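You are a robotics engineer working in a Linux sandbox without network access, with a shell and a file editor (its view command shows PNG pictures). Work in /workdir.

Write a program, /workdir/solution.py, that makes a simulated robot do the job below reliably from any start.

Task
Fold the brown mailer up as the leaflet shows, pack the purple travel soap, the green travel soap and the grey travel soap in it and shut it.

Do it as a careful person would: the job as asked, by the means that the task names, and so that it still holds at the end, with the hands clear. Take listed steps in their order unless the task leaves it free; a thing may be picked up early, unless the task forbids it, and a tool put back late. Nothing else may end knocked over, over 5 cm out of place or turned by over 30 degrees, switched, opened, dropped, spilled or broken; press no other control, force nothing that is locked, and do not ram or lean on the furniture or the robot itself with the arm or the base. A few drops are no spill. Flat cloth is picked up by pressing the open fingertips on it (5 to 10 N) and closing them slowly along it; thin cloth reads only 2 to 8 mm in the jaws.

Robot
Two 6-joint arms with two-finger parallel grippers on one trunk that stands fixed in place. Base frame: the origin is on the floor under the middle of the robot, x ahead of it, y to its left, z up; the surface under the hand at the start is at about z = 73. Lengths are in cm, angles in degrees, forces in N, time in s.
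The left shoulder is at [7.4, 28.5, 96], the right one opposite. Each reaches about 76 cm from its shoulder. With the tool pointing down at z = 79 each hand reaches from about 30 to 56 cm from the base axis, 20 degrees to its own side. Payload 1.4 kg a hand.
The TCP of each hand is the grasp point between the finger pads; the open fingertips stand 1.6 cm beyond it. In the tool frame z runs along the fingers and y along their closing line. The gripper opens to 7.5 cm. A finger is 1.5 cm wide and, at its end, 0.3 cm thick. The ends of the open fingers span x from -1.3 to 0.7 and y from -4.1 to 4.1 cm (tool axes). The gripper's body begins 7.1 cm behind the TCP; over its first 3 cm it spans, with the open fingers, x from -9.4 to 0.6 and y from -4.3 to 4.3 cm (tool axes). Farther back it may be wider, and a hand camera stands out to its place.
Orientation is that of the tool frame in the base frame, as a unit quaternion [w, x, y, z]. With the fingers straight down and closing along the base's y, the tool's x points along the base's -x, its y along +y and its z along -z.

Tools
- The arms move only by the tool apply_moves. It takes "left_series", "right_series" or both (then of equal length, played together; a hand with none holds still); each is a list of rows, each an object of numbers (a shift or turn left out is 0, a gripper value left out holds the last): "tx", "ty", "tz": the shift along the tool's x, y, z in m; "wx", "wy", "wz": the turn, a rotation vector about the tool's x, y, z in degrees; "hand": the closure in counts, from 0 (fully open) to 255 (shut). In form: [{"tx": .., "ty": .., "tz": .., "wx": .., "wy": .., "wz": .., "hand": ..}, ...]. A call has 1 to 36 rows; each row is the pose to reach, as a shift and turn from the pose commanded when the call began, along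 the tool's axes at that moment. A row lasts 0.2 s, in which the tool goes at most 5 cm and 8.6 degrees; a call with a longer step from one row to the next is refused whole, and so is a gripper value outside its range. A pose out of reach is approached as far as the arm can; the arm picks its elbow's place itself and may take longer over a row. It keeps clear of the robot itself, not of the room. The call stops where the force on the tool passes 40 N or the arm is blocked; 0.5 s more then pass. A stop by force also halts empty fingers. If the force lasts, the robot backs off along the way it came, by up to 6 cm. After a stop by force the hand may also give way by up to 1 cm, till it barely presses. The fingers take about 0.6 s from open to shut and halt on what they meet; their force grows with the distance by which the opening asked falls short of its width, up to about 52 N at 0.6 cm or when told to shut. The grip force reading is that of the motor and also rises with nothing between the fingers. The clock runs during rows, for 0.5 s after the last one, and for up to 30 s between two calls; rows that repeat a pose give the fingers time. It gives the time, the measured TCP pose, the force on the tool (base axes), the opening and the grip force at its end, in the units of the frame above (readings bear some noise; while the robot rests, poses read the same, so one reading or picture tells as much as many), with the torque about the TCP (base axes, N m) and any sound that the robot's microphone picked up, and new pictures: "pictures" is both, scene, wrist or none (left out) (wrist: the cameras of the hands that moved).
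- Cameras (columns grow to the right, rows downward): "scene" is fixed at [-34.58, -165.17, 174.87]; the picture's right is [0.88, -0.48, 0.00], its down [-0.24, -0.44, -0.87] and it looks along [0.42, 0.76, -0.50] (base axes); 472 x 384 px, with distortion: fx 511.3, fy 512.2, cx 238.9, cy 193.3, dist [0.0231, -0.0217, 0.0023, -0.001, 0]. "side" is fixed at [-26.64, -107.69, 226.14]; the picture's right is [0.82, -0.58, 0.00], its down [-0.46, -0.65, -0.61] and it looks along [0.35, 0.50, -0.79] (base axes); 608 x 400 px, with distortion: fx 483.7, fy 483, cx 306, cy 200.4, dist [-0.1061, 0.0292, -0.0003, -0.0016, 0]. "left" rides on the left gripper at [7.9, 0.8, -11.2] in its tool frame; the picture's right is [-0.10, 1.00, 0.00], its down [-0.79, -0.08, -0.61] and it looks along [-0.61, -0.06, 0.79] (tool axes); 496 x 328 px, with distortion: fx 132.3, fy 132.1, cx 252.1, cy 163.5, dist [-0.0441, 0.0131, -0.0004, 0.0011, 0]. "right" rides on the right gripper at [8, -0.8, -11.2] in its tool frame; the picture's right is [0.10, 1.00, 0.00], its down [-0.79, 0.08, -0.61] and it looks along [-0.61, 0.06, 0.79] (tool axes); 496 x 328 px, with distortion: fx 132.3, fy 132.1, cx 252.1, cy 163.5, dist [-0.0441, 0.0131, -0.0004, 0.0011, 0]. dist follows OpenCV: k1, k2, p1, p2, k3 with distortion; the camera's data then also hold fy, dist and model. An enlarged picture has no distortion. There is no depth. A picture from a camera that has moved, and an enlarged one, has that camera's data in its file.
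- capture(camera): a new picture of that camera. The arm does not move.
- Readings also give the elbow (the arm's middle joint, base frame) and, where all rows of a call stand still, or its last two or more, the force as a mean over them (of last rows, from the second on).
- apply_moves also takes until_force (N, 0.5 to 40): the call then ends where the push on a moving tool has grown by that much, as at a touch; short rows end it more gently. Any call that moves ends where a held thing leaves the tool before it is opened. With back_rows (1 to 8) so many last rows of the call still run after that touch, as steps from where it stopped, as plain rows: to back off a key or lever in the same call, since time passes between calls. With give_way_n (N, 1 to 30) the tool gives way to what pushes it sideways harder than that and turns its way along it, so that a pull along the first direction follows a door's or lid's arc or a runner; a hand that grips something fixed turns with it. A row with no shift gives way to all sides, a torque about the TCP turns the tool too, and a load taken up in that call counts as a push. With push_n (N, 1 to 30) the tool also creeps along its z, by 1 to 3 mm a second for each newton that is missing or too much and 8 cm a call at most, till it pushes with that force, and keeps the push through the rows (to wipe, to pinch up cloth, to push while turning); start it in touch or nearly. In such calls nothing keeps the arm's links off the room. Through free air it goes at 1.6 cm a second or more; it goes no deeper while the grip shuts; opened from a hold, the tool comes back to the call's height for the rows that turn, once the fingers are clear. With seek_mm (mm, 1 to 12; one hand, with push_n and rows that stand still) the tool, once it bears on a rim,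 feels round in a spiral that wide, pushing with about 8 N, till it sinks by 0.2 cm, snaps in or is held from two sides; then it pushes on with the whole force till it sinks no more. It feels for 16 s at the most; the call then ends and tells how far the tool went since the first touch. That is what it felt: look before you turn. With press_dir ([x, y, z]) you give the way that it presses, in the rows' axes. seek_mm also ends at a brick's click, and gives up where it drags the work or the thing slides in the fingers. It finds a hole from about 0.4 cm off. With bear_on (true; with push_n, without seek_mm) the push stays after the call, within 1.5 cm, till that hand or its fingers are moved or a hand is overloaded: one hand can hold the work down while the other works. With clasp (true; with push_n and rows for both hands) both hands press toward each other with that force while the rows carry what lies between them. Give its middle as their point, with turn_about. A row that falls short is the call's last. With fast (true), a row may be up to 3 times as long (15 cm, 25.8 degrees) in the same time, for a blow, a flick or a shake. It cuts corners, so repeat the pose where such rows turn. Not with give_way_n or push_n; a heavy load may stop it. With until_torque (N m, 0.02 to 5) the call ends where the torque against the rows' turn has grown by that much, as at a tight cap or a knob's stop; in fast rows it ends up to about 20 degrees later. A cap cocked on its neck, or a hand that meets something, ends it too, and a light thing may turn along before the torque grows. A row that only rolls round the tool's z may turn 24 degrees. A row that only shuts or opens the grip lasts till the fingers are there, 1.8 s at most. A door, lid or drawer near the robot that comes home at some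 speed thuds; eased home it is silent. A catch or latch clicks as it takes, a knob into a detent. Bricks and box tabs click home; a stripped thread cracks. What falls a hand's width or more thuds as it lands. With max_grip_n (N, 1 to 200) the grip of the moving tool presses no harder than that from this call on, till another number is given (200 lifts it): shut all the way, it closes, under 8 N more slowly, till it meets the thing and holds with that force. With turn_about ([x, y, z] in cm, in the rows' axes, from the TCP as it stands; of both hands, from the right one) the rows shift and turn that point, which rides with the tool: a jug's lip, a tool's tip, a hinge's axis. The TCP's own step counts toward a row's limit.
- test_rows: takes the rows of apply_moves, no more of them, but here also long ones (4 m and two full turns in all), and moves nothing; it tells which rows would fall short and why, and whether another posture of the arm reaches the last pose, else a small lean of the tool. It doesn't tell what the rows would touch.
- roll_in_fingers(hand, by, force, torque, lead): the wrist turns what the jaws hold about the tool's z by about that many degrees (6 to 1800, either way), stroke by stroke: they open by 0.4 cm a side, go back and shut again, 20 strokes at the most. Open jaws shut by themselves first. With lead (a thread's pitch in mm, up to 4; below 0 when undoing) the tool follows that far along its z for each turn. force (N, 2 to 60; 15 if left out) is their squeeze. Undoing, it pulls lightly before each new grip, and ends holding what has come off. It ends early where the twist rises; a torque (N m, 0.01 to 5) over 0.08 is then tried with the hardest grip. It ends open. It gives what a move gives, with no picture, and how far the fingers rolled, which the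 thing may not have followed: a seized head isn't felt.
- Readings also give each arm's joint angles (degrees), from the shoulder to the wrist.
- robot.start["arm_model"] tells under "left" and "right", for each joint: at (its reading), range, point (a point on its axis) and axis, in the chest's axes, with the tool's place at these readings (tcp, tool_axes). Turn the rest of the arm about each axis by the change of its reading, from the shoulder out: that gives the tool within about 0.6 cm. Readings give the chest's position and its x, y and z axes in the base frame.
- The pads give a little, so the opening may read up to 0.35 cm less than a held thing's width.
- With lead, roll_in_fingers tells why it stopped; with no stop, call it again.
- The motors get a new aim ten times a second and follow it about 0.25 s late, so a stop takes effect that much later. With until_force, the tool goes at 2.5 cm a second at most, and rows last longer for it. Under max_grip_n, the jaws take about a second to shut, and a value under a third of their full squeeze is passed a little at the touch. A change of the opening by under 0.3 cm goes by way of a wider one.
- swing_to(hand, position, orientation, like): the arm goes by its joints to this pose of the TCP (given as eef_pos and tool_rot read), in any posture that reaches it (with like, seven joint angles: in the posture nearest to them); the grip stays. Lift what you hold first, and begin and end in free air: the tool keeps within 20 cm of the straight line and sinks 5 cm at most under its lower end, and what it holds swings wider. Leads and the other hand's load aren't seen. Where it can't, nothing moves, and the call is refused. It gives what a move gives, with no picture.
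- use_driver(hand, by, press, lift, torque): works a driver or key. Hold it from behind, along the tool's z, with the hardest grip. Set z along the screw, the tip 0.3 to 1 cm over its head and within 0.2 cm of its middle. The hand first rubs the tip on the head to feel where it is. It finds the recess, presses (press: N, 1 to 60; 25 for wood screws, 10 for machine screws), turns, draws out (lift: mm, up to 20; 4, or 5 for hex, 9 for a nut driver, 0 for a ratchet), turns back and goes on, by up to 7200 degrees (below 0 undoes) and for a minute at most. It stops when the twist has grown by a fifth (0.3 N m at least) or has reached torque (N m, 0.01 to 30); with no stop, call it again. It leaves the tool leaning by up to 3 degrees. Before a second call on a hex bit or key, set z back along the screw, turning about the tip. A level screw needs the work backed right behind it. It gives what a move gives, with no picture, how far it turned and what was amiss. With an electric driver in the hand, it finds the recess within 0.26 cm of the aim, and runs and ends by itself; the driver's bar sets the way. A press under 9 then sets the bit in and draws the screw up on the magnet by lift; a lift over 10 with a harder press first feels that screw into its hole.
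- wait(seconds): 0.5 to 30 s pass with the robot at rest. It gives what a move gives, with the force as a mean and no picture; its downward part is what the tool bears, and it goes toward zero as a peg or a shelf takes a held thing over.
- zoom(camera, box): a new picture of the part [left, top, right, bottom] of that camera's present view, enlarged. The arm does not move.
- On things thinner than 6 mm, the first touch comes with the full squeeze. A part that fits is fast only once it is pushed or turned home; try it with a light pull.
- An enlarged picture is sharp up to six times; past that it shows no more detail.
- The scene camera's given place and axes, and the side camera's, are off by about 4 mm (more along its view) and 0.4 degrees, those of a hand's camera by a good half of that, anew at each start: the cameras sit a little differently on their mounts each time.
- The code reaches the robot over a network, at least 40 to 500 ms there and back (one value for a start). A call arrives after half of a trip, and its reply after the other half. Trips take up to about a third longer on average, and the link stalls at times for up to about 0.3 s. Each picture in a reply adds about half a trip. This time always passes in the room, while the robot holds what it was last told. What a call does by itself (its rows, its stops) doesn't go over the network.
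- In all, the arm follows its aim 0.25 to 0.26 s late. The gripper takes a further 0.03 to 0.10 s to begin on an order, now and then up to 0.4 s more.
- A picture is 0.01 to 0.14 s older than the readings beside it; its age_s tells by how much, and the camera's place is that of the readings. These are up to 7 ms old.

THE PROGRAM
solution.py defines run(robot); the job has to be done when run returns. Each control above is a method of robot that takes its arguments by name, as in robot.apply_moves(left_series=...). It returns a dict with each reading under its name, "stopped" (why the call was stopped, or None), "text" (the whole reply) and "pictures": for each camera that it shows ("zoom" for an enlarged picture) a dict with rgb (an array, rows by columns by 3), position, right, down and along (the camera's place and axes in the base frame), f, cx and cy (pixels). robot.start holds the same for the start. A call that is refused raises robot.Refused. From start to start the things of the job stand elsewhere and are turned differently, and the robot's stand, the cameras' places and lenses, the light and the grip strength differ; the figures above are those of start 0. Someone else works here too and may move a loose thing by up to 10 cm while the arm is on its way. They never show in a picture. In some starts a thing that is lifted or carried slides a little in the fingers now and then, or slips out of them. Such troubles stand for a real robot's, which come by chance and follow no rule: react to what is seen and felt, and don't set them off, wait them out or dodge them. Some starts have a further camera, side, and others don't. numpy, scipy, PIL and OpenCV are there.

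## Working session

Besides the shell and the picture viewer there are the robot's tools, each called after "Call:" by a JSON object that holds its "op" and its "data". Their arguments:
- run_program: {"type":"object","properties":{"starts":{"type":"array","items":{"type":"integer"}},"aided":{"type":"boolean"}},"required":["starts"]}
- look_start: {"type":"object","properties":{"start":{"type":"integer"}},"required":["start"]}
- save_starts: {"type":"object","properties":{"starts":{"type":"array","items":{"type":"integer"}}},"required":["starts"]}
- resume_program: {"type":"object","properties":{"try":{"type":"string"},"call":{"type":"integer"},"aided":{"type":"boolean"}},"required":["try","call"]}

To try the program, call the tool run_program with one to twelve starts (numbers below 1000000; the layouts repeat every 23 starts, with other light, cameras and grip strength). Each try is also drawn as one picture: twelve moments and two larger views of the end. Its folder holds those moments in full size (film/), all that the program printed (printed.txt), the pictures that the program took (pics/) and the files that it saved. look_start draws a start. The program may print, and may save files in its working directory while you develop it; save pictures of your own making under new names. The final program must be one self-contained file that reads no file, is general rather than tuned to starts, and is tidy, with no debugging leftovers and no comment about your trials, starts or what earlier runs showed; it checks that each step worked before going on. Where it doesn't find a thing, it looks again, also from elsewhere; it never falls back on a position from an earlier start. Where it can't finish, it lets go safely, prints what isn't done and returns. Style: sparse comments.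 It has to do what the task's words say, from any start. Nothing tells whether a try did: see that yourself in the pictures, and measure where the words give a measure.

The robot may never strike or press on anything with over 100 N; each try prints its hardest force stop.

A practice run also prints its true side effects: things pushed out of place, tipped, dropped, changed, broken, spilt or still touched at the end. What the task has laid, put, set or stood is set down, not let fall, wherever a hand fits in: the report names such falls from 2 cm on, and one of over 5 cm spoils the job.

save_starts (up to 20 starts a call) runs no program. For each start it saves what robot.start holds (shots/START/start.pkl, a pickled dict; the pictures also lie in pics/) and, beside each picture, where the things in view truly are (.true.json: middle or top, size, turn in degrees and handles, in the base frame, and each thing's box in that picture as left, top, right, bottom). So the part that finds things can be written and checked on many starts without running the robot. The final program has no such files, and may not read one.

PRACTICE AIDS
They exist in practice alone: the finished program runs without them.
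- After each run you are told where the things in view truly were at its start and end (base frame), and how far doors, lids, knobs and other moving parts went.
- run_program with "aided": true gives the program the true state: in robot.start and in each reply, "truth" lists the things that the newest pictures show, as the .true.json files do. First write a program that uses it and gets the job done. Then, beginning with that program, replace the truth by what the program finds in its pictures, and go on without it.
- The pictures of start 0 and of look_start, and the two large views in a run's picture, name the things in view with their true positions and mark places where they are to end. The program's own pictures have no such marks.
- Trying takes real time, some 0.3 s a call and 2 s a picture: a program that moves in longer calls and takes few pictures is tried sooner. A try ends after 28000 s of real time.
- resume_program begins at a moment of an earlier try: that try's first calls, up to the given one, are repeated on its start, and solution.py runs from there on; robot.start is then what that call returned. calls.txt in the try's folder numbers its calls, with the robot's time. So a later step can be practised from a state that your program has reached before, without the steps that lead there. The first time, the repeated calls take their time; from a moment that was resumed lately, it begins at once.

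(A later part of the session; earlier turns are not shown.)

Call:
{"op": "run_program", "data": {"starts": [122,123,124,125,127,128,129,130,131,132,133,143], "aided": true}}

```text
start 122: the program ran to its end; ended at 879 s after 510 calls; force stops 0; side effects: none; picture: runs/112_start122/film.png
truly, at the start (base frame, cm): brown mailer middle [36.1, 13.6, 73.1], turned -116.0 degrees; travel soap middle [38.6, 44.9, 73.9], turned 48.0 degrees; brown mailer inside top [36.5, 13.5, 73.3], turned -116.0 degrees; travel soap middle [60.2, 44.7, 73.9], turned -12.0 degrees; travel soap middle [41.9, -21.0, 73.9], turned -179.0 degrees; brown mailer right outer wall middle [30.1, 1.0, 73.1], turned to -0.0 degrees (shut 90.0, open 0.0); brown mailer right wall top middle [28.4, -2.6, 73.1], turned to 0.0 degrees (shut 90.0, open 0.0); brown mailer right inner wall middle [26.7, -6.1, 73.1], turned to 0.0 degrees (shut 90.0, open 0.0); brown mailer right front ear middle [22.7, 6.3, 73.1], turned to -0.0 degrees (shut 90.0, open 0.0); brown mailer right back ear middle [38.8, -1.4, 73.1], turned to 0.0 degrees (shut 90.0, open 0.0); brown mailer left front ear middle [33.4, 28.7, 73.1], turned to -0.0 degrees (shut 90.0, open 0.0); brown mailer front wall middle [28.0, 17.5, 73.1], turned to -0.0 degrees (shut 90.0, open 0.0); brown mailer left outer wall middle [42.2, 26.3, 73.1], turned to -0.0 degrees (shut 90.0, open 0.0); brown mailer back wall middle [44.3, 9.7, 73.1], turned to -0.0 degrees (shut 90.0, open 0.0); brown mailer left wall top middle [43.9, 29.9, 73.1], turned to 0.0 degrees (shut 90.0, open 0.0); brown mailer right lid wing middle [47.1, -4.8, 73.1], turned to 0.0 degrees (shut 90.0, open 0.0)
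truly, at the end (base frame, cm): brown mailer middle [40.9, 0.2, 73.1], turned -94.0 degrees; travel soap middle [41.3, 0.0, 74.2], turned -93.0 degrees; travel soap middle [40.9, -0.3, 76.0], turned -93.0 degrees; travel soap middle [41.1, 0.2, 77.8], turned -93.0 degrees; brown mailer left wall top middle [41.5, 10.2, 80.4], turned to 91.3 degrees (shut 90.0, open 0.0); brown mailer right wall top middle [40.2, -9.8, 80.4], turned to 91.4 degrees (shut 90.0, open 0.0); brown mailer left front ear middle [38.5, 10.4, 76.7], turned to 89.5 degrees (shut 90.0, open 0.0); brown mailer left outer wall middle [41.6, 10.5, 76.8], turned to 89.6 degrees (shut 90.0, open 0.0); brown mailer left inner wall middle [41.5, 9.8, 76.8], turned to 88.1 degrees (shut 90.0, open 0.0); brown mailer left lid wing middle [41.7, 9.3, 77.5], turned to 89.8 degrees (shut 90.0, open 0.0); brown mailer right outer wall middle [40.2, -10.2, 76.8], turned to 89.6 degrees (shut 90.0, open 0.0); brown mailer left back ear middle [44.5, 10.0, 76.6], turned to 89.5 degrees (shut 90.0, open 0.0); brown mailer right inner wall middle [40.2, -9.4, 76.8], turned to 88.1 degrees (shut 90.0, open 0.0); brown mailer right lid wing middle [40.5, -9.0, 77.5], turned to 90.4 degrees (shut 90.0, open 0.0); brown mailer right back ear middle [43.1, -10.0, 76.6], turned to 89.5 degrees (shut 90.0, open 0.0); brown mailer lid middle [40.9, 0.2, 80.2], turned to 91.8 degrees (shut 90.0, open 0.0)
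truly, parts that move: brown mailer right outer wall turns from 90 (shut) to 0 (open) degrees: -0 at the start, -0 to 90.3 on the way, 89.6 at the end; brown mailer right wall top turns from 90 (shut) to 0 (open) degrees: 0 at the start, -0.1 to 99.5 on the way, 91.4 at the end; brown mailer right inner wall turns from 90 (shut) to 0 (open) degrees: 0 at the start, -0.1 to 109.3 on the way, 88.1 at the end; brown mailer right front ear turns from 90 (shut) to 0 (open) degrees: -0 at the start, -17.8 to 148.8 on the way, 89.5 at the end; brown mailer right back ear turns from 90 (shut) to 0 (open) degrees: 0 at the start, -6.4 to 145.9 on the way, 89.5 at the end; brown mailer left front ear turns from 90 (shut) to 0 (open) degrees: -0 at the start, -17.8 to 159.7 on the way, 89.5 at the end; brown mailer front wall turns from 90 (shut) to 0 (open) degrees: -0 at the start, -0 to 143.1 on the way, 89.2 at the end; brown mailer left outer wall turns from 90 (shut) to 0 (open) degrees: -0 at the start, -0 to 90.3 on the way, 89.6 at the end

start 123: the program ran to its end; ended at 914 s after 498 calls; force stops 0; side effects: none; picture: runs/112_start123/film.png
truly, at the start (base frame, cm): brown mailer middle [39.2, 22.5, 73.1], turned 149.0 degrees; travel soap middle [34.0, 54.7, 73.9], turned 35.0 degrees; brown mailer inside top [39.0, 22.1, 73.3], turned 149.0 degrees; travel soap middle [61.8, 48.5, 73.9], turned 179.0 degrees; travel soap middle [52.6, -21.4, 73.9], turned -73.0 degrees; brown mailer tuck flap middle [25.7, -0.3, 73.1], turned to -0.0 degrees (shut 90.0, open 0.0); brown mailer lid middle [30.0, 7.1, 73.1], turned to -0.0 degrees (shut 90.0, open 0.0); brown mailer left lid wing middle [40.3, 1.0, 73.1], turned to 0.0 degrees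 (shut 90.0, open 0.0); brown mailer right lid wing middle [19.8, 13.2, 73.1], turned to 0.0 degrees (shut 90.0, open 0.0); brown mailer back wall middle [34.6, 14.7, 73.1], turned to -0.0 degrees (shut 90.0, open 0.0); brown mailer right outer wall middle [27.2, 29.6, 73.1], turned to -0.0 degrees (shut 90.0, open 0.0); brown mailer right wall top middle [23.7, 31.7, 73.1], turned to -0.0 degrees (shut 90.0, open 0.0); brown mailer right front ear middle [33.1, 36.5, 73.1], turned to -0.0 degrees (shut 90.0, open 0.0); brown mailer right inner wall middle [20.4, 33.7, 73.1], turned to -0.0 degrees (shut 90.0, open 0.0); brown mailer right back ear middle [24.0, 21.2, 73.1], turned to 0.0 degrees (shut 90.0, open 0.0); brown mailer left back ear middle [45.3, 8.5, 73.1], turned to 0.0 degrees (shut 90.0, open 0.0)
truly, at the end (base frame, cm): brown mailer middle [39.8, 0.5, 73.1], turned -94.0 degrees; travel soap middle [40.1, -0.2, 74.2], turned -93.0 degrees; brown mailer inside top [40.2, 0.4, 73.3], turned -94.0 degrees; travel soap middle [40.1, -0.2, 76.0], turned 86.0 degrees; travel soap middle [40.3, 0.9, 77.8], turned 86.0 degrees; brown mailer left wall top middle [40.5, 10.5, 80.4], turned to 91.3 degrees (shut 90.0, open 0.0); brown mailer right wall top middle [39.2, -9.5, 80.4], turned to 92.2 degrees (shut 90.0, open 0.0); brown mailer left front ear middle [37.4, 10.7, 76.7], turned to 89.5 degrees (shut 90.0, open 0.0); brown mailer left outer wall middle [40.5, 10.8, 76.8], turned to 89.6 degrees (shut 90.0, open 0.0); brown mailer left lid wing middle [40.6, 9.7, 77.5], turned to 89.2 degrees (shut 90.0, open 0.0); brown mailer left inner wall middle [40.4, 10.1, 76.8], turned to 88.2 degrees (shut 90.0, open 0.0); brown mailer right front ear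 middle [36.1, -9.3, 76.7], turned to 89.5 degrees (shut 90.0, open 0.0); brown mailer right outer wall middle [39.1, -9.9, 76.8], turned to 89.6 degrees (shut 90.0, open 0.0); brown mailer left back ear middle [43.4, 10.3, 76.6], turned to 89.5 degrees (shut 90.0, open 0.0); brown mailer right inner wall middle [39.2, -9.1, 76.8], turned to 87.2 degrees (shut 90.0, open 0.0); brown mailer right lid wing middle [39.4, -8.7, 77.5], turned to 90.6 degrees (shut 90.0, open 0.0)
truly, parts that move: brown mailer tuck flap turns from 90 (shut) to 0 (open) degrees: -0 at the start, -4.7 to 126.7 on the way, 88 at the end; brown mailer lid turns from 90 (shut) to 0 (open) degrees: -0 at the start, -27.8 to 91.6 on the way, 91.6 at the end; brown mailer left lid wing turns from 90 (shut) to 0 (open) degrees: 0 at the start, 0 to 171.7 on the way, 89.2 at the end; brown mailer right lid wing turns from 90 (shut) to 0 (open) degrees: 0 at the start, 0 to 168.8 on the way, 90.6 at the end; brown mailer back wall turns from 90 (shut) to 0 (open) degrees: -0 at the start, -0.6 to 142.1 on the way, 90.9 at the end; brown mailer right outer wall turns from 90 (shut) to 0 (open) degrees: -0 at the start, -0 to 90.3 on the way, 89.6 at the end; brown mailer right wall top turns from 90 (shut) to 0 (open) degrees: -0 at the start, -0.1 to 99.4 on the way, 92.2 at the end; brown mailer right front ear turns from 90 (shut) to 0 (open) degrees: -0 at the start, -11.5 to 161.6 on the way, 89.5 at the end

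start 124: the program ran to its end; ended at 1080 s after 519 calls; force stops 0; side effects: none; picture: runs/112_start124/film.png
truly, at the start (base frame, cm): brown mailer middle [40.8, -7.6, 73.1], turned -79.0 degrees; travel soap middle [39.0, 35.2, 73.9], turned 40.0 degrees; brown mailer inside top [41.2, -7.5, 73.3], turned -79.0 degrees; travel soap middle [69.3, 23.9, 73.9], turned 89.0 degrees; travel soap middle [38.2, -40.2, 73.9], turned -176.0 degrees; brown mailer left wall top middle [37.3, 10.1, 73.1], turned to 0.0 degrees (shut 90.0, open 0.0); brown mailer left inner wall middle [36.6, 13.9, 73.1], turned to 0.0 degrees (shut 90.0, open 0.0); brown mailer right front ear middle [34.5, -21.5, 73.1], turned to -0.0 degrees (shut 90.0, open 0.0); brown mailer left outer wall middle [38.1, 6.2, 73.1], turned to -0.0 degrees (shut 90.0, open 0.0); brown mailer front wall middle [32.0, -9.3, 73.1], turned to -0.0 degrees (shut 90.0, open 0.0); brown mailer left front ear middle [29.7, 2.9, 73.1], turned to -0.0 degrees (shut 90.0, open 0.0); brown mailer right outer wall middle [43.6, -21.3, 73.1], turned to -0.0 degrees (shut 90.0, open 0.0); brown mailer right wall top middle [44.4, -25.2, 73.1], turned to 0.0 degrees (shut 90.0, open 0.0); brown mailer left back ear middle [47.2, 6.3, 73.1], turned to 0.0 degrees (shut 90.0, open 0.0); brown mailer right back ear middle [52.0, -18.0, 73.1], turned to 0.0 degrees (shut 90.0, open 0.0); brown mailer back wall middle [49.7, -5.8, 73.1], turned to -0.0 degrees (shut 90.0, open 0.0)
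truly, at the end (base frame, cm): brown mailer middle [39.4, -0.2, 73.1], turned -93.0 degrees; travel soap middle [39.6, -0.2, 74.2], turned -93.0 degrees; brown mailer inside top [39.8, -0.2, 73.3], turned -93.0 degrees; travel soap middle [39.9, -0.4, 76.0], turned 88.0 degrees; travel soap middle [40.0, -0.1, 77.8], turned -92.0 degrees; brown mailer left wall top middle [39.9, 9.8, 80.5], turned to 88.6 degrees (shut 90.0, open 0.0); brown mailer right wall top middle [38.9, -10.2, 80.5], turned to 89.6 degrees (shut 90.0, open 0.0); brown mailer left front ear middle [36.9, 9.9, 76.7], turned to 89.5 degrees (shut 90.0, open 0.0); brown mailer left outer wall middle [39.9, 10.1, 76.8], turned to 89.6 degrees (shut 90.0, open 0.0); brown mailer left inner wall middle [39.9, 9.4, 76.9], turned to 90.9 degrees (shut 90.0, open 0.0); brown mailer left lid wing middle [40.1, 9.0, 77.5], turned to 89.2 degrees (shut 90.0, open 0.0); brown mailer right front ear middle [35.9, -10.1, 76.7], turned to 89.5 degrees (shut 90.0, open 0.0); brown mailer right outer wall middle [38.9, -10.6, 76.8], turned to 89.6 degrees (shut 90.0, open 0.0); brown mailer right inner wall middle [38.9, -9.8, 76.9], turned to 89.9 degrees (shut 90.0, open 0.0); brown mailer left back ear middle [42.8, 9.6, 76.6], turned to 89.5 degrees (shut 90.0, open 0.0); brown mailer right lid wing middle [39.2, -9.4, 77.5], turned to 91.0 degrees (shut 90.0, open 0.0)
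truly, parts that move: brown mailer left wall top turns from 90 (shut) to 0 (open) degrees: 0 at the start, 0 to 90.2 on the way, 88.6 at the end; brown mailer left inner wall turns from 90 (shut) to 0 (open) degrees: 0 at the start, -0.1 to 112.4 on the way, 90.9 at the end; brown mailer right front ear turns from 90 (shut) to 0 (open) degrees: -0 at the start, -18.8 to 153 on the way, 89.5 at the end; brown mailer left outer wall turns from 90 (shut) to 0 (open) degrees: -0 at the start, -0 to 90.3 on the way, 89.6 at the end; brown mailer front wall turns from 90 (shut) to 0 (open) degrees: -0 at the start, -0 to 143.4 on the way, 89.2 at the end; brown mailer left front ear turns from 90 (shut) to 0 (open) degrees: -0 at the start, -18.8 to 156.9 on the way, 89.5 at the end; brown mailer right outer wall turns from 90 (shut) to 0 (open) degrees: -0 at the start, -0 to 90.3 on the way, 89.6 at the end; brown mailer right wall top turns from 90 (shut) to 0 (open) degrees: 0 at the start, -0.1 to 91.4 on the way, 89.6 at the end

start 125: the program ran to its end; ended at 895 s after 523 calls; force stops 0; side effects: none; picture: runs/112_start125/film.png
truly, at the start (base frame, cm): brown mailer middle [42.0, 1.1, 73.1], turned -69.0 degrees; travel soap middle [35.5, 47.1, 73.9], turned 136.0 degrees; brown mailer inside top [42.3, 1.2, 73.3], turned -69.0 degrees; travel soap middle [58.5, 30.3, 73.9], turned -112.0 degrees; travel soap middle [62.6, -20.3, 73.9], turned 94.0 degrees; brown mailer left inner wall middle [34.0, 21.5, 73.1], turned to 0.0 degrees (shut 90.0, open 0.0); brown mailer left wall top middle [35.5, 17.8, 73.1], turned to 0.0 degrees (shut 90.0, open 0.0); brown mailer left outer wall middle [36.9, 14.1, 73.1], turned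 to -0.0 degrees (shut 90.0, open 0.0); brown mailer left back ear middle [45.8, 15.8, 73.1], turned to 0.0 degrees (shut 90.0, open 0.0); brown mailer left lid wing middle [54.3, 18.6, 73.1], turned to 0.0 degrees (shut 90.0, open 0.0); brown mailer left front ear middle [29.2, 9.4, 73.1], turned to -0.0 degrees (shut 90.0, open 0.0); brown mailer back wall middle [50.4, 4.3, 73.1], turned to -0.0 degrees (shut 90.0, open 0.0); brown mailer lid middle [58.7, 7.5, 73.1], turned to -0.0 degrees (shut 90.0, open 0.0); brown mailer right inner wall middle [49.9, -19.4, 73.1], turned to 0.0 degrees (shut 90.0, open 0.0); brown mailer front wall middle [33.5, -2.2, 73.1], turned to -0.0 degrees (shut 90.0, open 0.0); brown mailer right front ear middle [38.1, -13.7, 73.1], turned to -0.0 degrees (shut 90.0, open 0.0)
truly, at the end (base frame, cm): brown mailer middle [39.7, 0.2, 73.1], turned -93.0 degrees; travel soap middle [40.0, 0.1, 74.2], turned 87.0 degrees; brown mailer inside top [40.1, 0.2, 73.3], turned -93.0 degrees; travel soap middle [40.0, -0.1, 76.0], turned 87.0 degrees; travel soap middle [40.1, 0.4, 77.8], turned -94.0 degrees; brown mailer left wall top middle [40.2, 10.2, 80.4], turned to 91.9 degrees (shut 90.0, open 0.0); brown mailer right wall top middle [39.2, -9.8, 80.4], turned to 91.5 degrees (shut 90.0, open 0.0); brown mailer left front ear middle [37.1, 10.3, 76.7], turned to 89.5 degrees (shut 90.0, open 0.0); brown mailer left outer wall middle [40.2, 10.5, 76.8], turned to 89.6 degrees (shut 90.0, open 0.0); brown mailer left lid wing middle [40.3, 9.4, 77.5], turned to 89.2 degrees (shut 90.0, open 0.0); brown mailer left inner wall middle [40.1, 9.8, 76.8], turned to 87.5 degrees (shut 90.0, open 0.0); brown mailer right front ear middle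 [36.2, -9.7, 76.7], turned to 89.5 degrees (shut 90.0, open 0.0); brown mailer right outer wall middle [39.2, -10.2, 76.8], turned to 89.6 degrees (shut 90.0, open 0.0); brown mailer left back ear middle [43.1, 10.0, 76.6], turned to 89.5 degrees (shut 90.0, open 0.0); brown mailer right inner wall middle [39.2, -9.5, 76.8], turned to 87.9 degrees (shut 90.0, open 0.0); brown mailer right lid wing middle [39.5, -8.9, 77.5], turned to 92.0 degrees (shut 90.0, open 0.0)
truly, parts that move: brown mailer left inner wall turns from 90 (shut) to 0 (open) degrees: 0 at the start, -0.1 to 108.5 on the way, 87.5 at the end; brown mailer left wall top turns from 90 (shut) to 0 (open) degrees: 0 at the start, 0 to 93.4 on the way, 91.9 at the end; brown mailer left outer wall turns from 90 (shut) to 0 (open) degrees: -0 at the start, -0 to 90.3 on the way, 89.6 at the end; brown mailer left back ear turns from 90 (shut) to 0 (open) degrees: 0 at the start, -12.6 to 146.9 on the way, 89.5 at the end; brown mailer left lid wing turns from 90 (shut) to 0 (open) degrees: 0 at the start, -0.8 to 170.5 on the way, 89.2 at the end; brown mailer left front ear turns from 90 (shut) to 0 (open) degrees: -0 at the start, -16.7 to 160.2 on the way, 89.5 at the end; brown mailer back wall turns from 90 (shut) to 0 (open) degrees: -0 at the start, -0.6 to 141.2 on the way, 91 at the end; brown mailer lid turns from 90 (shut) to 0 (open) degrees: -0 at the start, -25.8 to 91.6 on the way, 91.6 at the end

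start 127: the program ran to its end; ended at 897 s after 509 calls; force stops 0; side effects: none; picture: runs/112_start127/film.png
truly, at the start (base frame, cm): brown mailer middle [31.4, -3.3, 73.1], turned -85.0 degrees; travel soap middle [35.5, 29.4, 73.9], turned -77.0 degrees; brown mailer inside top [31.8, -3.3, 73.3], turned -85.0 degrees; travel soap middle [56.3, 36.0, 73.9], turned -108.0 degrees; travel soap middle [31.0, -41.8, 73.9], turned 31.0 degrees; brown mailer right outer wall middle [32.6, -17.3, 73.1], turned to -0.0 degrees (shut 90.0, open 0.0); brown mailer right front ear middle [23.6, -16.4, 73.1], turned to -0.0 degrees (shut 90.0, open 0.0); brown mailer right wall top middle [32.9, -21.2, 73.1], turned to 0.0 degrees (shut 90.0, open 0.0); brown mailer right back ear middle [41.3, -14.9, 73.1], turned to 0.0 degrees (shut 90.0, open 0.0); brown mailer front wall middle [22.4, -4.1, 73.1], turned to -0.0 degrees (shut 90.0, open 0.0); brown mailer back wall middle [40.4, -2.5, 73.1], turned to -0.0 degrees (shut 90.0, open 0.0); brown mailer right inner wall middle [33.3, -25.1, 73.1], turned to 0.0 degrees (shut 90.0, open 0.0); brown mailer left wall top middle [29.9, 14.6, 73.1], turned to 0.0 degrees (shut 90.0, open 0.0); brown mailer left outer wall middle [30.2, 10.6, 73.1], turned to -0.0 degrees (shut 90.0, open 0.0); brown mailer left inner wall middle [29.6, 18.5, 73.1], turned to 0.0 degrees (shut 90.0, open 0.0); brown mailer left back ear middle [39.2, 9.8, 73.1], turned to 0.0 degrees (shut 90.0, open 0.0)
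truly, at the end (base frame, cm): brown mailer middle [40.7, 0.8, 73.1], turned -91.0 degrees; travel soap middle [41.0, 1.2, 74.2], turned 90.0 degrees; brown mailer inside top [41.1, 0.8, 73.3], turned -91.0 degrees; travel soap middle [40.8, 0.9, 76.0], turned 89.0 degrees; brown mailer left wall top middle [40.9, 10.8, 80.4], turned to 90.9 degrees (shut 90.0, open 0.0); brown mailer left front ear middle [37.9, 10.9, 76.7], turned to 89.5 degrees (shut 90.0, open 0.0); brown mailer right wall top middle [40.4, -9.2, 80.4], turned to 92.0 degrees (shut 90.0, open 0.0); brown mailer left outer wall middle [40.9, 11.1, 76.8], turned to 89.6 degrees (shut 90.0, open 0.0); brown mailer left lid wing middle [41.1, 10.0, 77.5], turned to 89.2 degrees (shut 90.0, open 0.0); brown mailer left inner wall middle [40.9, 10.4, 76.8], turned to 88.6 degrees (shut 90.0, open 0.0); brown mailer right front ear middle [37.4, -9.2, 76.7], turned to 89.5 degrees (shut 90.0, open 0.0); brown mailer left back ear middle [43.9, 10.7, 76.6], turned to 89.5 degrees (shut 90.0, open 0.0); brown mailer right outer wall middle [40.4, -9.6, 76.8], turned to 89.6 degrees (shut 90.0, open 0.0); brown mailer right lid wing middle [40.6, -8.5, 77.5], turned to 89.2 degrees (shut 90.0, open 0.0); brown mailer right inner wall middle [40.4, -8.9, 76.8], turned to 87.5 degrees (shut 90.0, open 0.0); brown mailer right back ear middle [43.3, -9.3, 76.6], turned to 89.5 degrees (shut 90.0, open 0.0)
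truly, parts that move: brown mailer right outer wall turns from 90 (shut) to 0 (open) degrees: -0 at the start, -0 to 90.3 on the way, 89.6 at the end; brown mailer right front ear turns from 90 (shut) to 0 (open) degrees: -0 at the start, -17 to 153.7 on the way, 89.5 at the end; brown mailer right wall top turns from 90 (shut) to 0 (open) degrees: 0 at the start, 0 to 99.5 on the way, 92 at the end; brown mailer right back ear turns from 90 (shut) to 0 (open) degrees: 0 at the start, -7.7 to 142.5 on the way, 89.5 at the end; brown mailer front wall turns from 90 (shut) to 0 (open) degrees: -0 at the start, -0.1 to 142.8 on the way, 89.2 at the end; brown mailer back wall turns from 90 (shut) to 0 (open) degrees: -0 at the start, -0.6 to 138.9 on the way, 90.9 at the end; brown mailer right inner wall turns from 90 (shut) to 0 (open) degrees: 0 at the start, -0.1 to 109.8 on the way, 87.5 at the end; brown mailer left wall top turns from 90 (shut) to 0 (open) degrees: 0 at the start, 0 to 92.5 on the way, 90.9 at the end

start 128: the program ran to its end; ended at 1020 s after 515 calls; force stops 1, the hardest at 40 N; side effects: none; picture: runs/112_start128/film.png
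truly, at the start (base frame, cm): brown mailer middle [43.6, -9.1, 73.1], turned -125.0 degrees; travel soap middle [34.0, 43.9, 73.9], turned 54.0 degrees; brown mailer inside top [44.0, -9.3, 73.3], turned -125.0 degrees; travel soap middle [55.8, 27.7, 73.9], turned 133.0 degrees; travel soap middle [32.0, -37.5, 73.9], turned -107.0 degrees; brown mailer left front ear middle [43.5, 6.1, 73.2], turned to 0.0 degrees (shut 90.0, open 0.0); brown mailer right front ear middle [29.2, -14.1, 73.2], turned to 0.0 degrees (shut 90.0, open 0.0); brown mailer front wall middle [36.3, -3.9, 73.1], turned to -0.0 degrees (shut 90.0, open 0.0); brown mailer right outer wall middle [35.6, -20.6, 73.1], turned to 0.0 degrees (shut 90.0, open 0.0); brown mailer right wall top middle [33.3, -23.8, 73.1], turned to 0.0 degrees (shut 90.0, open 0.0); brown mailer right inner wall middle [31.0, -27.0, 73.1], turned to 0.0 degrees (shut 90.0, open 0.0); brown mailer left outer wall middle [51.7, 2.3, 73.2], turned to 0.0 degrees (shut 90.0, open 0.0); brown mailer right back ear middle [43.8, -24.4, 73.1], turned to 0.0 degrees (shut 90.0, open 0.0); brown mailer left wall top middle [54.0, 5.6, 73.2], turned to 0.0 degrees (shut 90.0, open 0.0); brown mailer left inner wall middle [56.2, 8.8, 73.2], turned to 0.0 degrees (shut 90.0, open 0.0); brown mailer back wall middle [51.0, -14.3, 73.1], turned to 0.0 degrees (shut 90.0, open 0.0)
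truly, at the end (base frame, cm): brown mailer middle [40.2, 0.5, 73.1], turned -91.0 degrees; travel soap middle [40.4, 0.5, 74.2], turned -92.0 degrees; brown mailer inside top [40.6, 0.5, 73.3], turned -91.0 degrees; travel soap middle [40.5, 0.2, 76.0], turned 90.0 degrees; travel soap middle [41.0, 0.4, 77.8], turned 89.0 degrees; brown mailer left wall top middle [40.4, 10.5, 80.5], turned to 88.7 degrees (shut 90.0, open 0.0); brown mailer right wall top middle [40.0, -9.5, 80.5], turned to 89.5 degrees (shut 90.0, open 0.0); brown mailer left front ear middle [37.4, 10.6, 76.7], turned to 89.5 degrees (shut 90.0, open 0.0); brown mailer left outer wall middle [40.4, 10.9, 76.8], turned to 89.6 degrees (shut 90.0, open 0.0); brown mailer right front ear middle [37.0, -9.4, 76.7], turned to 89.5 degrees (shut 90.0, open 0.0); brown mailer right outer wall middle [40.0, -9.8, 76.8], turned to 89.6 degrees (shut 90.0, open 0.0); brown mailer left inner wall middle [40.4, 10.2, 76.9], turned to 90.8 degrees (shut 90.0, open 0.0); brown mailer left lid wing middle [40.6, 9.8, 77.5], turned to 89.2 degrees (shut 90.0, open 0.0); brown mailer right inner wall middle [40.0, -9.1, 76.9], turned to 90.0 degrees (shut 90.0, open 0.0); brown mailer right lid wing middle [40.3, -8.6, 77.5], turned to 91.7 degrees (shut 90.0, open 0.0); brown mailer left back ear middle [43.3, 10.5, 76.6], turned to 89.5 degrees (shut 90.0, open 0.0)
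truly, parts that move: brown mailer left front ear turns from 90 (shut) to 0 (open) degrees: 0 at the start, -15.3 to 157.7 on the way, 89.5 at the end; brown mailer right front ear turns from 90 (shut) to 0 (open) degrees: 0 at the start, -15.3 to 148.8 on the way, 89.5 at the end; brown mailer front wall turns from 90 (shut) to 0 (open) degrees: -0 at the start, -0 to 142.4 on the way, 89.2 at the end; brown mailer right outer wall turns from 90 (shut) to 0 (open) degrees: 0 at the start, 0 to 90.3 on the way, 89.6 at the end; brown mailer right wall top turns from 90 (shut) to 0 (open) degrees: 0 at the start, 0 to 91.5 on the way, 89.5 at the end; brown mailer right inner wall turns from 90 (shut) to 0 (open) degrees: 0 at the start, 0 to 111.2 on the way, 90 at the end; brown mailer left outer wall turns from 90 (shut) to 0 (open) degrees: 0 at the start, 0 to 90.3 on the way, 89.6 at the end; brown mailer right back ear turns from 90 (shut) to 0 (open) degrees: 0 at the start, -10 to 144.3 on the way, 89.5 at the end

start 129: the program ran to its end; ended at 874 s after 514 calls; force stops 0; side effects: none; picture: runs/112_start129/film.png
truly, at the start (base frame, cm): brown mailer middle [46.9, -2.9, 73.1], turned -85.0 degrees; travel soap middle [42.4, 25.9, 73.9], turned 11.0 degrees; brown mailer inside top [47.3, -2.8, 73.3], turned -85.0 degrees; travel soap middle [54.5, 37.3, 73.9], turned 102.0 degrees; travel soap middle [49.8, -45.8, 73.9], turned -98.0 degrees; brown mailer right front ear middle [39.1, -16.0, 73.1], turned to -0.0 degrees (shut 90.0, open 0.0); brown mailer front wall middle [37.9, -3.7, 73.1], turned to -0.0 degrees (shut 90.0, open 0.0); brown mailer right outer wall middle [48.1, -16.8, 73.1], turned to -0.0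 degrees (shut 90.0, open 0.0); brown mailer right wall top middle [48.5, -20.8, 73.1], turned to 0.0 degrees (shut 90.0, open 0.0); brown mailer left front ear middle [36.9, 8.7, 73.1], turned to -0.0 degrees (shut 90.0, open 0.0); brown mailer right inner wall middle [48.8, -24.7, 73.1], turned to 0.0 degrees (shut 90.0, open 0.0); brown mailer right back ear middle [56.8, -14.4, 73.1], turned to 0.0 degrees (shut 90.0, open 0.0); brown mailer back wall middle [55.9, -2.1, 73.1], turned to -0.0 degrees (shut 90.0, open 0.0); brown mailer left outer wall middle [45.6, 11.1, 73.1], turned to -0.0 degrees (shut 90.0, open 0.0); brown mailer left wall top middle [45.2, 15.0, 73.1], turned to 0.0 degrees (shut 90.0, open 0.0); brown mailer left back ear middle [54.6, 10.3, 73.1], turned to 0.0 degrees (shut 90.0, open 0.0)
truly, at the end (base frame, cm): brown mailer middle [40.0, 0.4, 73.1], turned -92.0 degrees; travel soap middle [39.9, 0.4, 76.0], turned -94.0 degrees; brown mailer inside top [40.4, 0.4, 73.3], turned -92.0 degrees; travel soap middle [40.2, 1.0, 74.2], turned -92.0 degrees; travel soap middle [40.4, 0.9, 77.8], turned 86.0 degrees; brown mailer left wall top middle [40.4, 10.4, 80.5], turned to 89.9 degrees (shut 90.0, open 0.0); brown mailer right wall top middle [39.5, -9.6, 80.4], turned to 92.5 degrees (shut 90.0, open 0.0); brown mailer left front ear middle [37.3, 10.6, 76.7], turned to 89.5 degrees (shut 90.0, open 0.0); brown mailer left outer wall middle [40.4, 10.8, 76.8], turned to 89.6 degrees (shut 90.0, open 0.0); brown mailer left lid wing middle [40.6, 9.7, 77.5], turned to 89.2 degrees (shut 90.0, open 0.0); brown mailer left inner wall middle [40.4, 10.1, 76.9], turned to 89.5 degrees (shut 90.0, open 0.0); brown mailer right front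 ear middle [36.5, -9.4, 76.7], turned to 89.5 degrees (shut 90.0, open 0.0); brown mailer right outer wall middle [39.5, -9.9, 76.8], turned to 89.6 degrees (shut 90.0, open 0.0); brown mailer left back ear middle [43.3, 10.3, 76.6], turned to 89.5 degrees (shut 90.0, open 0.0); brown mailer right inner wall middle [39.6, -9.2, 76.8], turned to 87.0 degrees (shut 90.0, open 0.0); brown mailer right lid wing middle [39.8, -8.7, 77.5], turned to 90.7 degrees (shut 90.0, open 0.0)
truly, parts that move: brown mailer right front ear turns from 90 (shut) to 0 (open) degrees: -0 at the start, -16.3 to 150.1 on the way, 89.5 at the end; brown mailer front wall turns from 90 (shut) to 0 (open) degrees: -0 at the start, -0 to 142.5 on the way, 89.2 at the end; brown mailer right outer wall turns from 90 (shut) to 0 (open) degrees: -0 at the start, -0 to 90.3 on the way, 89.6 at the end; brown mailer right wall top turns from 90 (shut) to 0 (open) degrees: 0 at the start, -0.1 to 99.4 on the way, 92.5 at the end; brown mailer left front ear turns from 90 (shut) to 0 (open) degrees: -0 at the start, -16.3 to 160.3 on the way, 89.5 at the end; brown mailer right inner wall turns from 90 (shut) to 0 (open) degrees: 0 at the start, -0.1 to 103.7 on the way, 87 at the end; brown mailer right back ear turns from 90 (shut) to 0 (open) degrees: 0 at the start, -7.6 to 139.3 on the way, 89.5 at the end; brown mailer back wall turns from 90 (shut) to 0 (open) degrees: -0 at the start, -0.5 to 138.9 on the way, 91 at the end

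start 130: the program ran to its end; ended at 997 s after 501 calls; force stops 0; side effects: none; picture: runs/112_start130/film.png
truly, at the start (base frame, cm): brown mailer middle [46.5, 14.8, 73.1], turned -125.0 degrees; travel soap middle [33.9, 35.5, 73.9], turned 109.0 degrees; brown mailer inside top [46.8, 14.5, 73.3], turned -125.0 degrees; travel soap middle [52.7, 43.6, 73.9], turned 165.0 degrees; travel soap middle [57.6, -22.9, 73.9], turned -29.0 degrees; brown mailer right inner wall middle [33.8, -3.1, 73.1], turned to 0.0 degrees (shut 90.0, open 0.0); brown mailer right wall top middle [36.1, 0.1, 73.1], turned to 0.0 degrees (shut 90.0, open 0.0); brown mailer right outer wall middle [38.4, 3.3, 73.1], turned to -0.0 degrees (shut 90.0, open 0.0); brown mailer right front ear middle [32.0, 9.8, 73.1], turned to -0.0 degrees (shut 90.0, open 0.0); brown mailer front wall middle [39.1, 20.0, 73.1], turned to -0.0 degrees (shut 90.0, open 0.0); brown mailer right back ear middle [46.6, -0.5, 73.1], turned to 0.0 degrees (shut 90.0, open 0.0); brown mailer left front ear middle [46.3, 30.0, 73.1], turned to -0.0 degrees (shut 90.0, open 0.0); brown mailer right lid wing middle [54.2, -5.3, 73.1], turned to 0.0 degrees (shut 90.0, open 0.0); brown mailer left outer wall middle [54.5, 26.2, 73.1], turned to -0.0 degrees (shut 90.0, open 0.0); brown mailer back wall middle [53.9, 9.6, 73.1], turned to -0.0 degrees (shut 90.0, open 0.0); brown mailer left wall top middle [56.8, 29.5, 73.1], turned to 0.0 degrees (shut 90.0, open 0.0)
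truly, at the end (base frame, cm): brown mailer middle [40.7, 0.6, 73.1], turned -92.0 degrees; travel soap middle [41.0, 0.4, 74.2], turned -91.0 degrees; brown mailer inside top [41.1, 0.6, 73.3], turned -92.0 degrees; travel soap middle [41.0, 0.0, 76.0], turned 89.0 degrees; travel soap middle [40.8, 0.5, 77.8], turned 89.0 degrees; brown mailer left wall top middle [41.0, 10.6, 80.4], turned to 90.6 degrees (shut 90.0, open 0.0); brown mailer left front ear middle [37.9, 10.7, 76.7], turned to 89.5 degrees (shut 90.0, open 0.0); brown mailer right wall top middle [40.3, -9.4, 80.4], turned to 92.2 degrees (shut 90.0, open 0.0); brown mailer left outer wall middle [41.0, 10.9, 76.8], turned to 89.6 degrees (shut 90.0, open 0.0); brown mailer left inner wall middle [41.0, 10.2, 76.9], turned to 88.9 degrees (shut 90.0, open 0.0); brown mailer left lid wing middle [41.2, 9.8, 77.5], turned to 90.1 degrees (shut 90.0, open 0.0); brown mailer right front ear middle [37.3, -9.3, 76.7], turned to 89.5 degrees (shut 90.0, open 0.0); brown mailer right outer wall middle [40.3, -9.8, 76.8], turned to 89.6 degrees (shut 90.0, open 0.0); brown mailer left back ear middle [43.9, 10.5, 76.6], turned to 89.5 degrees (shut 90.0, open 0.0); brown mailer right inner wall middle [40.3, -9.1, 76.8], turned to 87.2 degrees (shut 90.0, open 0.0); brown mailer right lid wing middle [40.6, -8.5, 77.5], turned to 92.2 degrees (shut 90.0, open 0.0)
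truly, parts that move: brown mailer right inner wall turns from 90 (shut) to 0 (open) degrees: 0 at the start, 0 to 105.6 on the way, 87.2 at the end; brown mailer right wall top turns from 90 (shut) to 0 (open) degrees: 0 at the start, 0 to 99.4 on the way, 92.2 at the end; brown mailer right outer wall turns from 90 (shut) to 0 (open) degrees: -0 at the start, -0 to 90.3 on the way, 89.6 at the end; brown mailer right front ear turns from 90 (shut) to 0 (open) degrees: -0 at the start, -20.9 to 154.1 on the way, 89.5 at the end; brown mailer front wall turns from 90 (shut) to 0 (open) degrees: -0 at the start, -0 to 144.2 on the way, 89.1 at the end; brown mailer right back ear turns from 90 (shut) to 0 (open) degrees: 0 at the start, -9 to 145.2 on the way, 89.5 at the end; brown mailer left front ear turns from 90 (shut) to 0 (open) degrees: -0 at the start, -20.9 to 159.4 on the way, 89.5 at the end; brown mailer right lid wing turns from 90 (shut) to 0 (open) degrees: 0 at the start, 0 to 169.4 on the way, 92.2 at the end

start 131: the program ran to its end; ended at 1017 s after 491 calls; force stops 0; side effects: none; picture: runs/112_start131/film.png
truly, at the start (base frame, cm): brown mailer middle [28.3, -3.9, 73.1], turned -77.0 degrees; travel soap middle [41.2, 24.3, 73.9], turned -98.0 degrees; brown mailer inside top [28.7, -3.8, 73.3], turned -77.0 degrees; travel soap middle [50.9, 33.5, 73.9], turned -101.0 degrees; travel soap middle [34.3, -48.4, 73.9], turned -105.0 degrees; brown mailer left back ear middle [34.1, 10.2, 73.1], turned to 0.0 degrees (shut 90.0, open 0.0); brown mailer left wall top middle [24.1, 13.6, 73.1], turned to 0.0 degrees (shut 90.0, open 0.0); brown mailer left outer wall middle [25.0, 9.7, 73.1], turned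 to -0.0 degrees (shut 90.0, open 0.0); brown mailer left inner wall middle [23.2, 17.4, 73.1], turned to 0.0 degrees (shut 90.0, open 0.0); brown mailer left lid wing middle [42.9, 11.8, 73.1], turned to 0.0 degrees (shut 90.0, open 0.0); brown mailer right outer wall middle [31.5, -17.6, 73.1], turned to -0.0 degrees (shut 90.0, open 0.0); brown mailer right wall top middle [32.4, -21.4, 73.1], turned to 0.0 degrees (shut 90.0, open 0.0); brown mailer left front ear middle [16.7, 6.1, 73.1], turned to -0.0 degrees (shut 90.0, open 0.0); brown mailer right front ear middle [22.5, -18.1, 73.1], turned to -0.0 degrees (shut 90.0, open 0.0); brown mailer right back ear middle [39.8, -13.9, 73.1], turned to 0.0 degrees (shut 90.0, open 0.0); brown mailer right inner wall middle [33.3, -25.3, 73.1], turned to 0.0 degrees (shut 90.0, open 0.0)
truly, at the end (base frame, cm): brown mailer middle [39.4, -0.1, 73.1], turned -94.0 degrees; travel soap middle [39.9, 0.1, 74.2], turned 86.0 degrees; brown mailer inside top [39.8, -0.1, 73.3], turned -94.0 degrees; travel soap middle [39.9, 0.0, 76.0], turned 86.0 degrees; travel soap middle [40.0, -0.5, 77.8], turned 85.0 degrees; brown mailer left wall top middle [40.1, 9.9, 80.5], turned to 90.3 degrees (shut 90.0, open 0.0); brown mailer right wall top middle [38.6, -10.0, 80.4], turned to 92.2 degrees (shut 90.0, open 0.0); brown mailer left front ear middle [37.0, 10.1, 76.7], turned to 89.5 degrees (shut 90.0, open 0.0); brown mailer left outer wall middle [40.1, 10.3, 76.8], turned to 89.6 degrees (shut 90.0, open 0.0); brown mailer left lid wing middle [40.2, 9.1, 77.5], turned to 89.2 degrees (shut 90.0, open 0.0); brown mailer left inner wall middle [40.0, 9.6, 76.9], turned to 89.1 degrees (shut 90.0, open 0.0); brown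 mailer right outer wall middle [38.6, -10.4, 76.8], turned to 89.6 degrees (shut 90.0, open 0.0); brown mailer right front ear middle [35.6, -9.8, 76.7], turned to 89.5 degrees (shut 90.0, open 0.0); brown mailer right inner wall middle [38.7, -9.7, 76.8], turned to 87.3 degrees (shut 90.0, open 0.0); brown mailer right lid wing middle [38.9, -9.1, 77.5], turned to 92.5 degrees (shut 90.0, open 0.0); brown mailer left back ear middle [43.0, 9.7, 76.6], turned to 89.5 degrees (shut 90.0, open 0.0)
truly, parts that move: brown mailer left back ear turns from 90 (shut) to 0 (open) degrees: 0 at the start, -14.5 to 140.3 on the way, 89.5 at the end; brown mailer left wall top turns from 90 (shut) to 0 (open) degrees: 0 at the start, 0 to 91.9 on the way, 90.3 at the end; brown mailer left outer wall turns from 90 (shut) to 0 (open) degrees: -0 at the start, -0 to 90.3 on the way, 89.6 at the end; brown mailer left inner wall turns from 90 (shut) to 0 (open) degrees: 0 at the start, -0.1 to 111.4 on the way, 89.1 at the end; brown mailer left lid wing turns from 90 (shut) to 0 (open) degrees: 0 at the start, -1.1 to 165.9 on the way, 89.2 at the end; brown mailer right outer wall turns from 90 (shut) to 0 (open) degrees: -0 at the start, -0 to 90.3 on the way, 89.6 at the end; brown mailer right wall top turns from 90 (shut) to 0 (open) degrees: 0 at the start, 0 to 98.3 on the way, 92.2 at the end; brown mailer left front ear turns from 90 (shut) to 0 (open) degrees: -0 at the start, -14.8 to 157.6 on the way, 89.5 at the end

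start 132: the program ran to its end; ended at 928 s after 499 calls; force stops 0; side effects: none; picture: runs/112_start132/film.png
truly, at the start (base frame, cm): brown mailer middle [47.9, 0.3, 73.1], turned -143.0 degrees; travel soap middle [33.1, 22.8, 73.9], turned 75.0 degrees; brown mailer inside top [48.2, 0.0, 73.3], turned -143.0 degrees; travel soap middle [54.8, 52.7, 73.9], turned 72.0 degrees; travel soap middle [31.3, -34.9, 73.9], turned -179.0 degrees; brown mailer front wall middle [42.5, 7.6, 73.1], turned to -0.0 degrees (shut 90.0, open 0.0); brown mailer left front ear middle [52.5, 14.9, 73.1], turned to -0.0 degrees (shut 90.0, open 0.0); brown mailer right lid wing middle [49.2, -21.1, 73.1], turned to 0.0 degrees (shut 90.0, open 0.0); brown mailer right front ear middle [32.7, 0.0, 73.1], turned to -0.0 degrees (shut 90.0, open 0.0); brown mailer left outer wall middle [59.1, 8.8, 73.1], turned to -0.0 degrees (shut 90.0, open 0.0); brown mailer right back ear middle [43.4, -14.2, 73.1], turned to 0.0 degrees (shut 90.0, open 0.0); brown mailer right inner wall middle [30.4, -12.8, 73.1], turned to 0.0 degrees (shut 90.0, open 0.0); brown mailer left wall top middle [62.3, 11.2, 73.1], turned to 0.0 degrees (shut 90.0, open 0.0); brown mailer right outer wall middle [36.8, -8.1, 73.1], turned to -0.0 degrees (shut 90.0, open 0.0); brown mailer right wall top middle [33.6, -10.5, 73.1], turned to 0.0 degrees (shut 90.0, open 0.0); brown mailer left inner wall middle [65.5, 13.5, 73.1], turned to 0.0 degrees (shut 90.0, open 0.0)
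truly, at the end (base frame, cm): brown mailer middle [40.4, 0.3, 73.1], turned -93.0 degrees; travel soap middle [40.6, 0.2, 74.2], turned -93.0 degrees; brown mailer inside top [40.8, 0.3, 73.3], turned -93.0 degrees; travel soap middle [40.6, 0.4, 76.0], turned -93.0 degrees; travel soap middle [41.1, 0.1, 77.8], turned -92.0 degrees; brown mailer left wall top middle [41.0, 10.3, 80.4], turned to 91.0 degrees (shut 90.0, open 0.0); brown mailer right wall top middle [39.9, -9.7, 80.4], turned to 92.9 degrees (shut 90.0, open 0.0); brown mailer left front ear middle [37.9, 10.5, 76.7], turned to 89.5 degrees (shut 90.0, open 0.0); brown mailer left outer wall middle [41.0, 10.6, 76.8], turned to 89.6 degrees (shut 90.0, open 0.0); brown mailer left lid wing middle [41.2, 9.5, 77.5], turned to 89.2 degrees (shut 90.0, open 0.0); brown mailer left inner wall middle [41.0, 9.9, 76.8], turned to 88.4 degrees (shut 90.0, open 0.0); brown mailer right front ear middle [36.9, -9.5, 76.7], turned to 89.5 degrees (shut 90.0, open 0.0); brown mailer right outer wall middle [39.9, -10.0, 76.8], turned to 89.6 degrees (shut 90.0, open 0.0); brown mailer right inner wall middle [39.9, -9.3, 76.8], turned to 86.5 degrees (shut 90.0, open 0.0); brown mailer right lid wing middle [40.2, -8.8, 77.5], turned to 91.3 degrees (shut 90.0, open 0.0); brown mailer left back ear middle [43.9, 10.1, 76.6], turned to 89.5 degrees (shut 90.0, open 0.0)
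truly, parts that move: brown mailer front wall turns from 90 (shut) to 0 (open) degrees: -0 at the start, -0 to 141.5 on the way, 89.2 at the end; brown mailer left front ear turns from 90 (shut) to 0 (open) degrees: -0 at the start, -13.1 to 152.9 on the way, 89.5 at the end; brown mailer right lid wing turns from 90 (shut) to 0 (open) degrees: 0 at the start, 0 to 172 on the way, 91.3 at the end; brown mailer right front ear turns from 90 (shut) to 0 (open) degrees: -0 at the start, -13.1 to 151.5 on the way, 89.5 at the end; brown mailer left outer wall turns from 90 (shut) to 0 (open) degrees: -0 at the start, -0.1 to 90.3 on the way, 89.6 at the end; brown mailer right back ear turns from 90 (shut) to 0 (open) degrees: 0 at the start, -7.6 to 145.1 on the way, 89.5 at the end; brown mailer right inner wall turns from 90 (shut) to 0 (open) degrees: 0 at the start, -0.1 to 108.3 on the way, 86.5 at the end; brown mailer left wall top turns from 90 (shut) to 0 (open) degrees: 0 at the start, 0 to 92.4 on the way, 91 at the end

start 133: the program ran to its end; ended at 944 s after 561 calls; force stops 0; side effects: none; picture: runs/112_start133/film.png
truly, at the start (base frame, cm): brown mailer middle [50.0, 2.0, 73.1], turned 107.0 degrees; travel soap middle [45.3, 42.8, 73.9], turned 87.0 degrees; brown mailer inside top [49.6, 1.8, 73.3], turned 107.0 degrees; travel soap middle [60.7, 40.2, 73.9], turned -22.0 degrees; travel soap middle [53.9, -37.7, 73.9], turned 40.0 degrees; brown mailer tuck flap middle [24.7, -5.8, 73.1], turned to -0.0 degrees (shut 90.0, open 0.0); brown mailer lid middle [32.9, -3.3, 73.1], turned to -0.0 degrees (shut 90.0, open 0.0); brown mailer right inner wall middle [43.6, 22.9, 73.1], turned to 0.0 degrees (shut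 90.0, open 0.0); brown mailer right back ear middle [37.9, 11.2, 73.1], turned to 0.0 degrees (shut 90.0, open 0.0); brown mailer right wall top middle [44.7, 19.2, 73.1], turned to 0.0 degrees (shut 90.0, open 0.0); brown mailer right lid wing middle [29.4, 8.1, 73.1], turned to 0.0 degrees (shut 90.0, open 0.0); brown mailer left lid wing middle [36.4, -14.7, 73.1], turned to 0.0 degrees (shut 90.0, open 0.0); brown mailer right outer wall middle [45.9, 15.3, 73.1], turned to -0.0 degrees (shut 90.0, open 0.0); brown mailer back wall middle [41.4, -0.7, 73.1], turned to -0.0 degrees (shut 90.0, open 0.0); brown mailer left back ear middle [45.2, -12.5, 73.1], turned to 0.0 degrees (shut 90.0, open 0.0); brown mailer right front ear middle [54.9, 16.4, 73.1], turned to -0.0 degrees (shut 90.0, open 0.0)
truly, at the end (base frame, cm): brown mailer middle [39.7, 1.1, 73.1], turned -90.0 degrees; travel soap middle [39.6, 1.0, 74.2], turned -91.0 degrees; brown mailer inside top [40.1, 1.1, 73.3], turned -90.0 degrees; travel soap middle [39.6, 0.7, 76.0], turned -92.0 degrees; travel soap middle [39.7, 1.3, 77.8], turned 88.0 degrees; brown mailer left wall top middle [39.7, 11.1, 80.4], turned to 91.5 degrees (shut 90.0, open 0.0); brown mailer right wall top middle [39.7, -8.9, 80.4], turned to 93.0 degrees (shut 90.0, open 0.0); brown mailer left front ear middle [36.7, 11.1, 76.7], turned to 89.5 degrees (shut 90.0, open 0.0); brown mailer right front ear middle [36.6, -8.9, 76.7], turned to 89.5 degrees (shut 90.0, open 0.0); brown mailer right outer wall middle [39.7, -9.3, 76.8], turned to 89.6 degrees (shut 90.0, open 0.0); brown mailer left outer wall middle [39.7, 11.4, 76.8], turned to 89.6 degrees (shut 90.0, open 0.0); brown mailer left lid wing middle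 [39.9, 10.3, 77.5], turned to 89.2 degrees (shut 90.0, open 0.0); brown mailer left inner wall middle [39.7, 10.7, 76.8], turned to 88.0 degrees (shut 90.0, open 0.0); brown mailer right lid wing middle [39.9, -8.1, 77.5], turned to 89.7 degrees (shut 90.0, open 0.0); brown mailer right inner wall middle [39.7, -8.6, 76.8], turned to 86.4 degrees (shut 90.0, open 0.0); brown mailer right back ear middle [42.6, -8.9, 76.6], turned to 89.5 degrees (shut 90.0, open 0.0)
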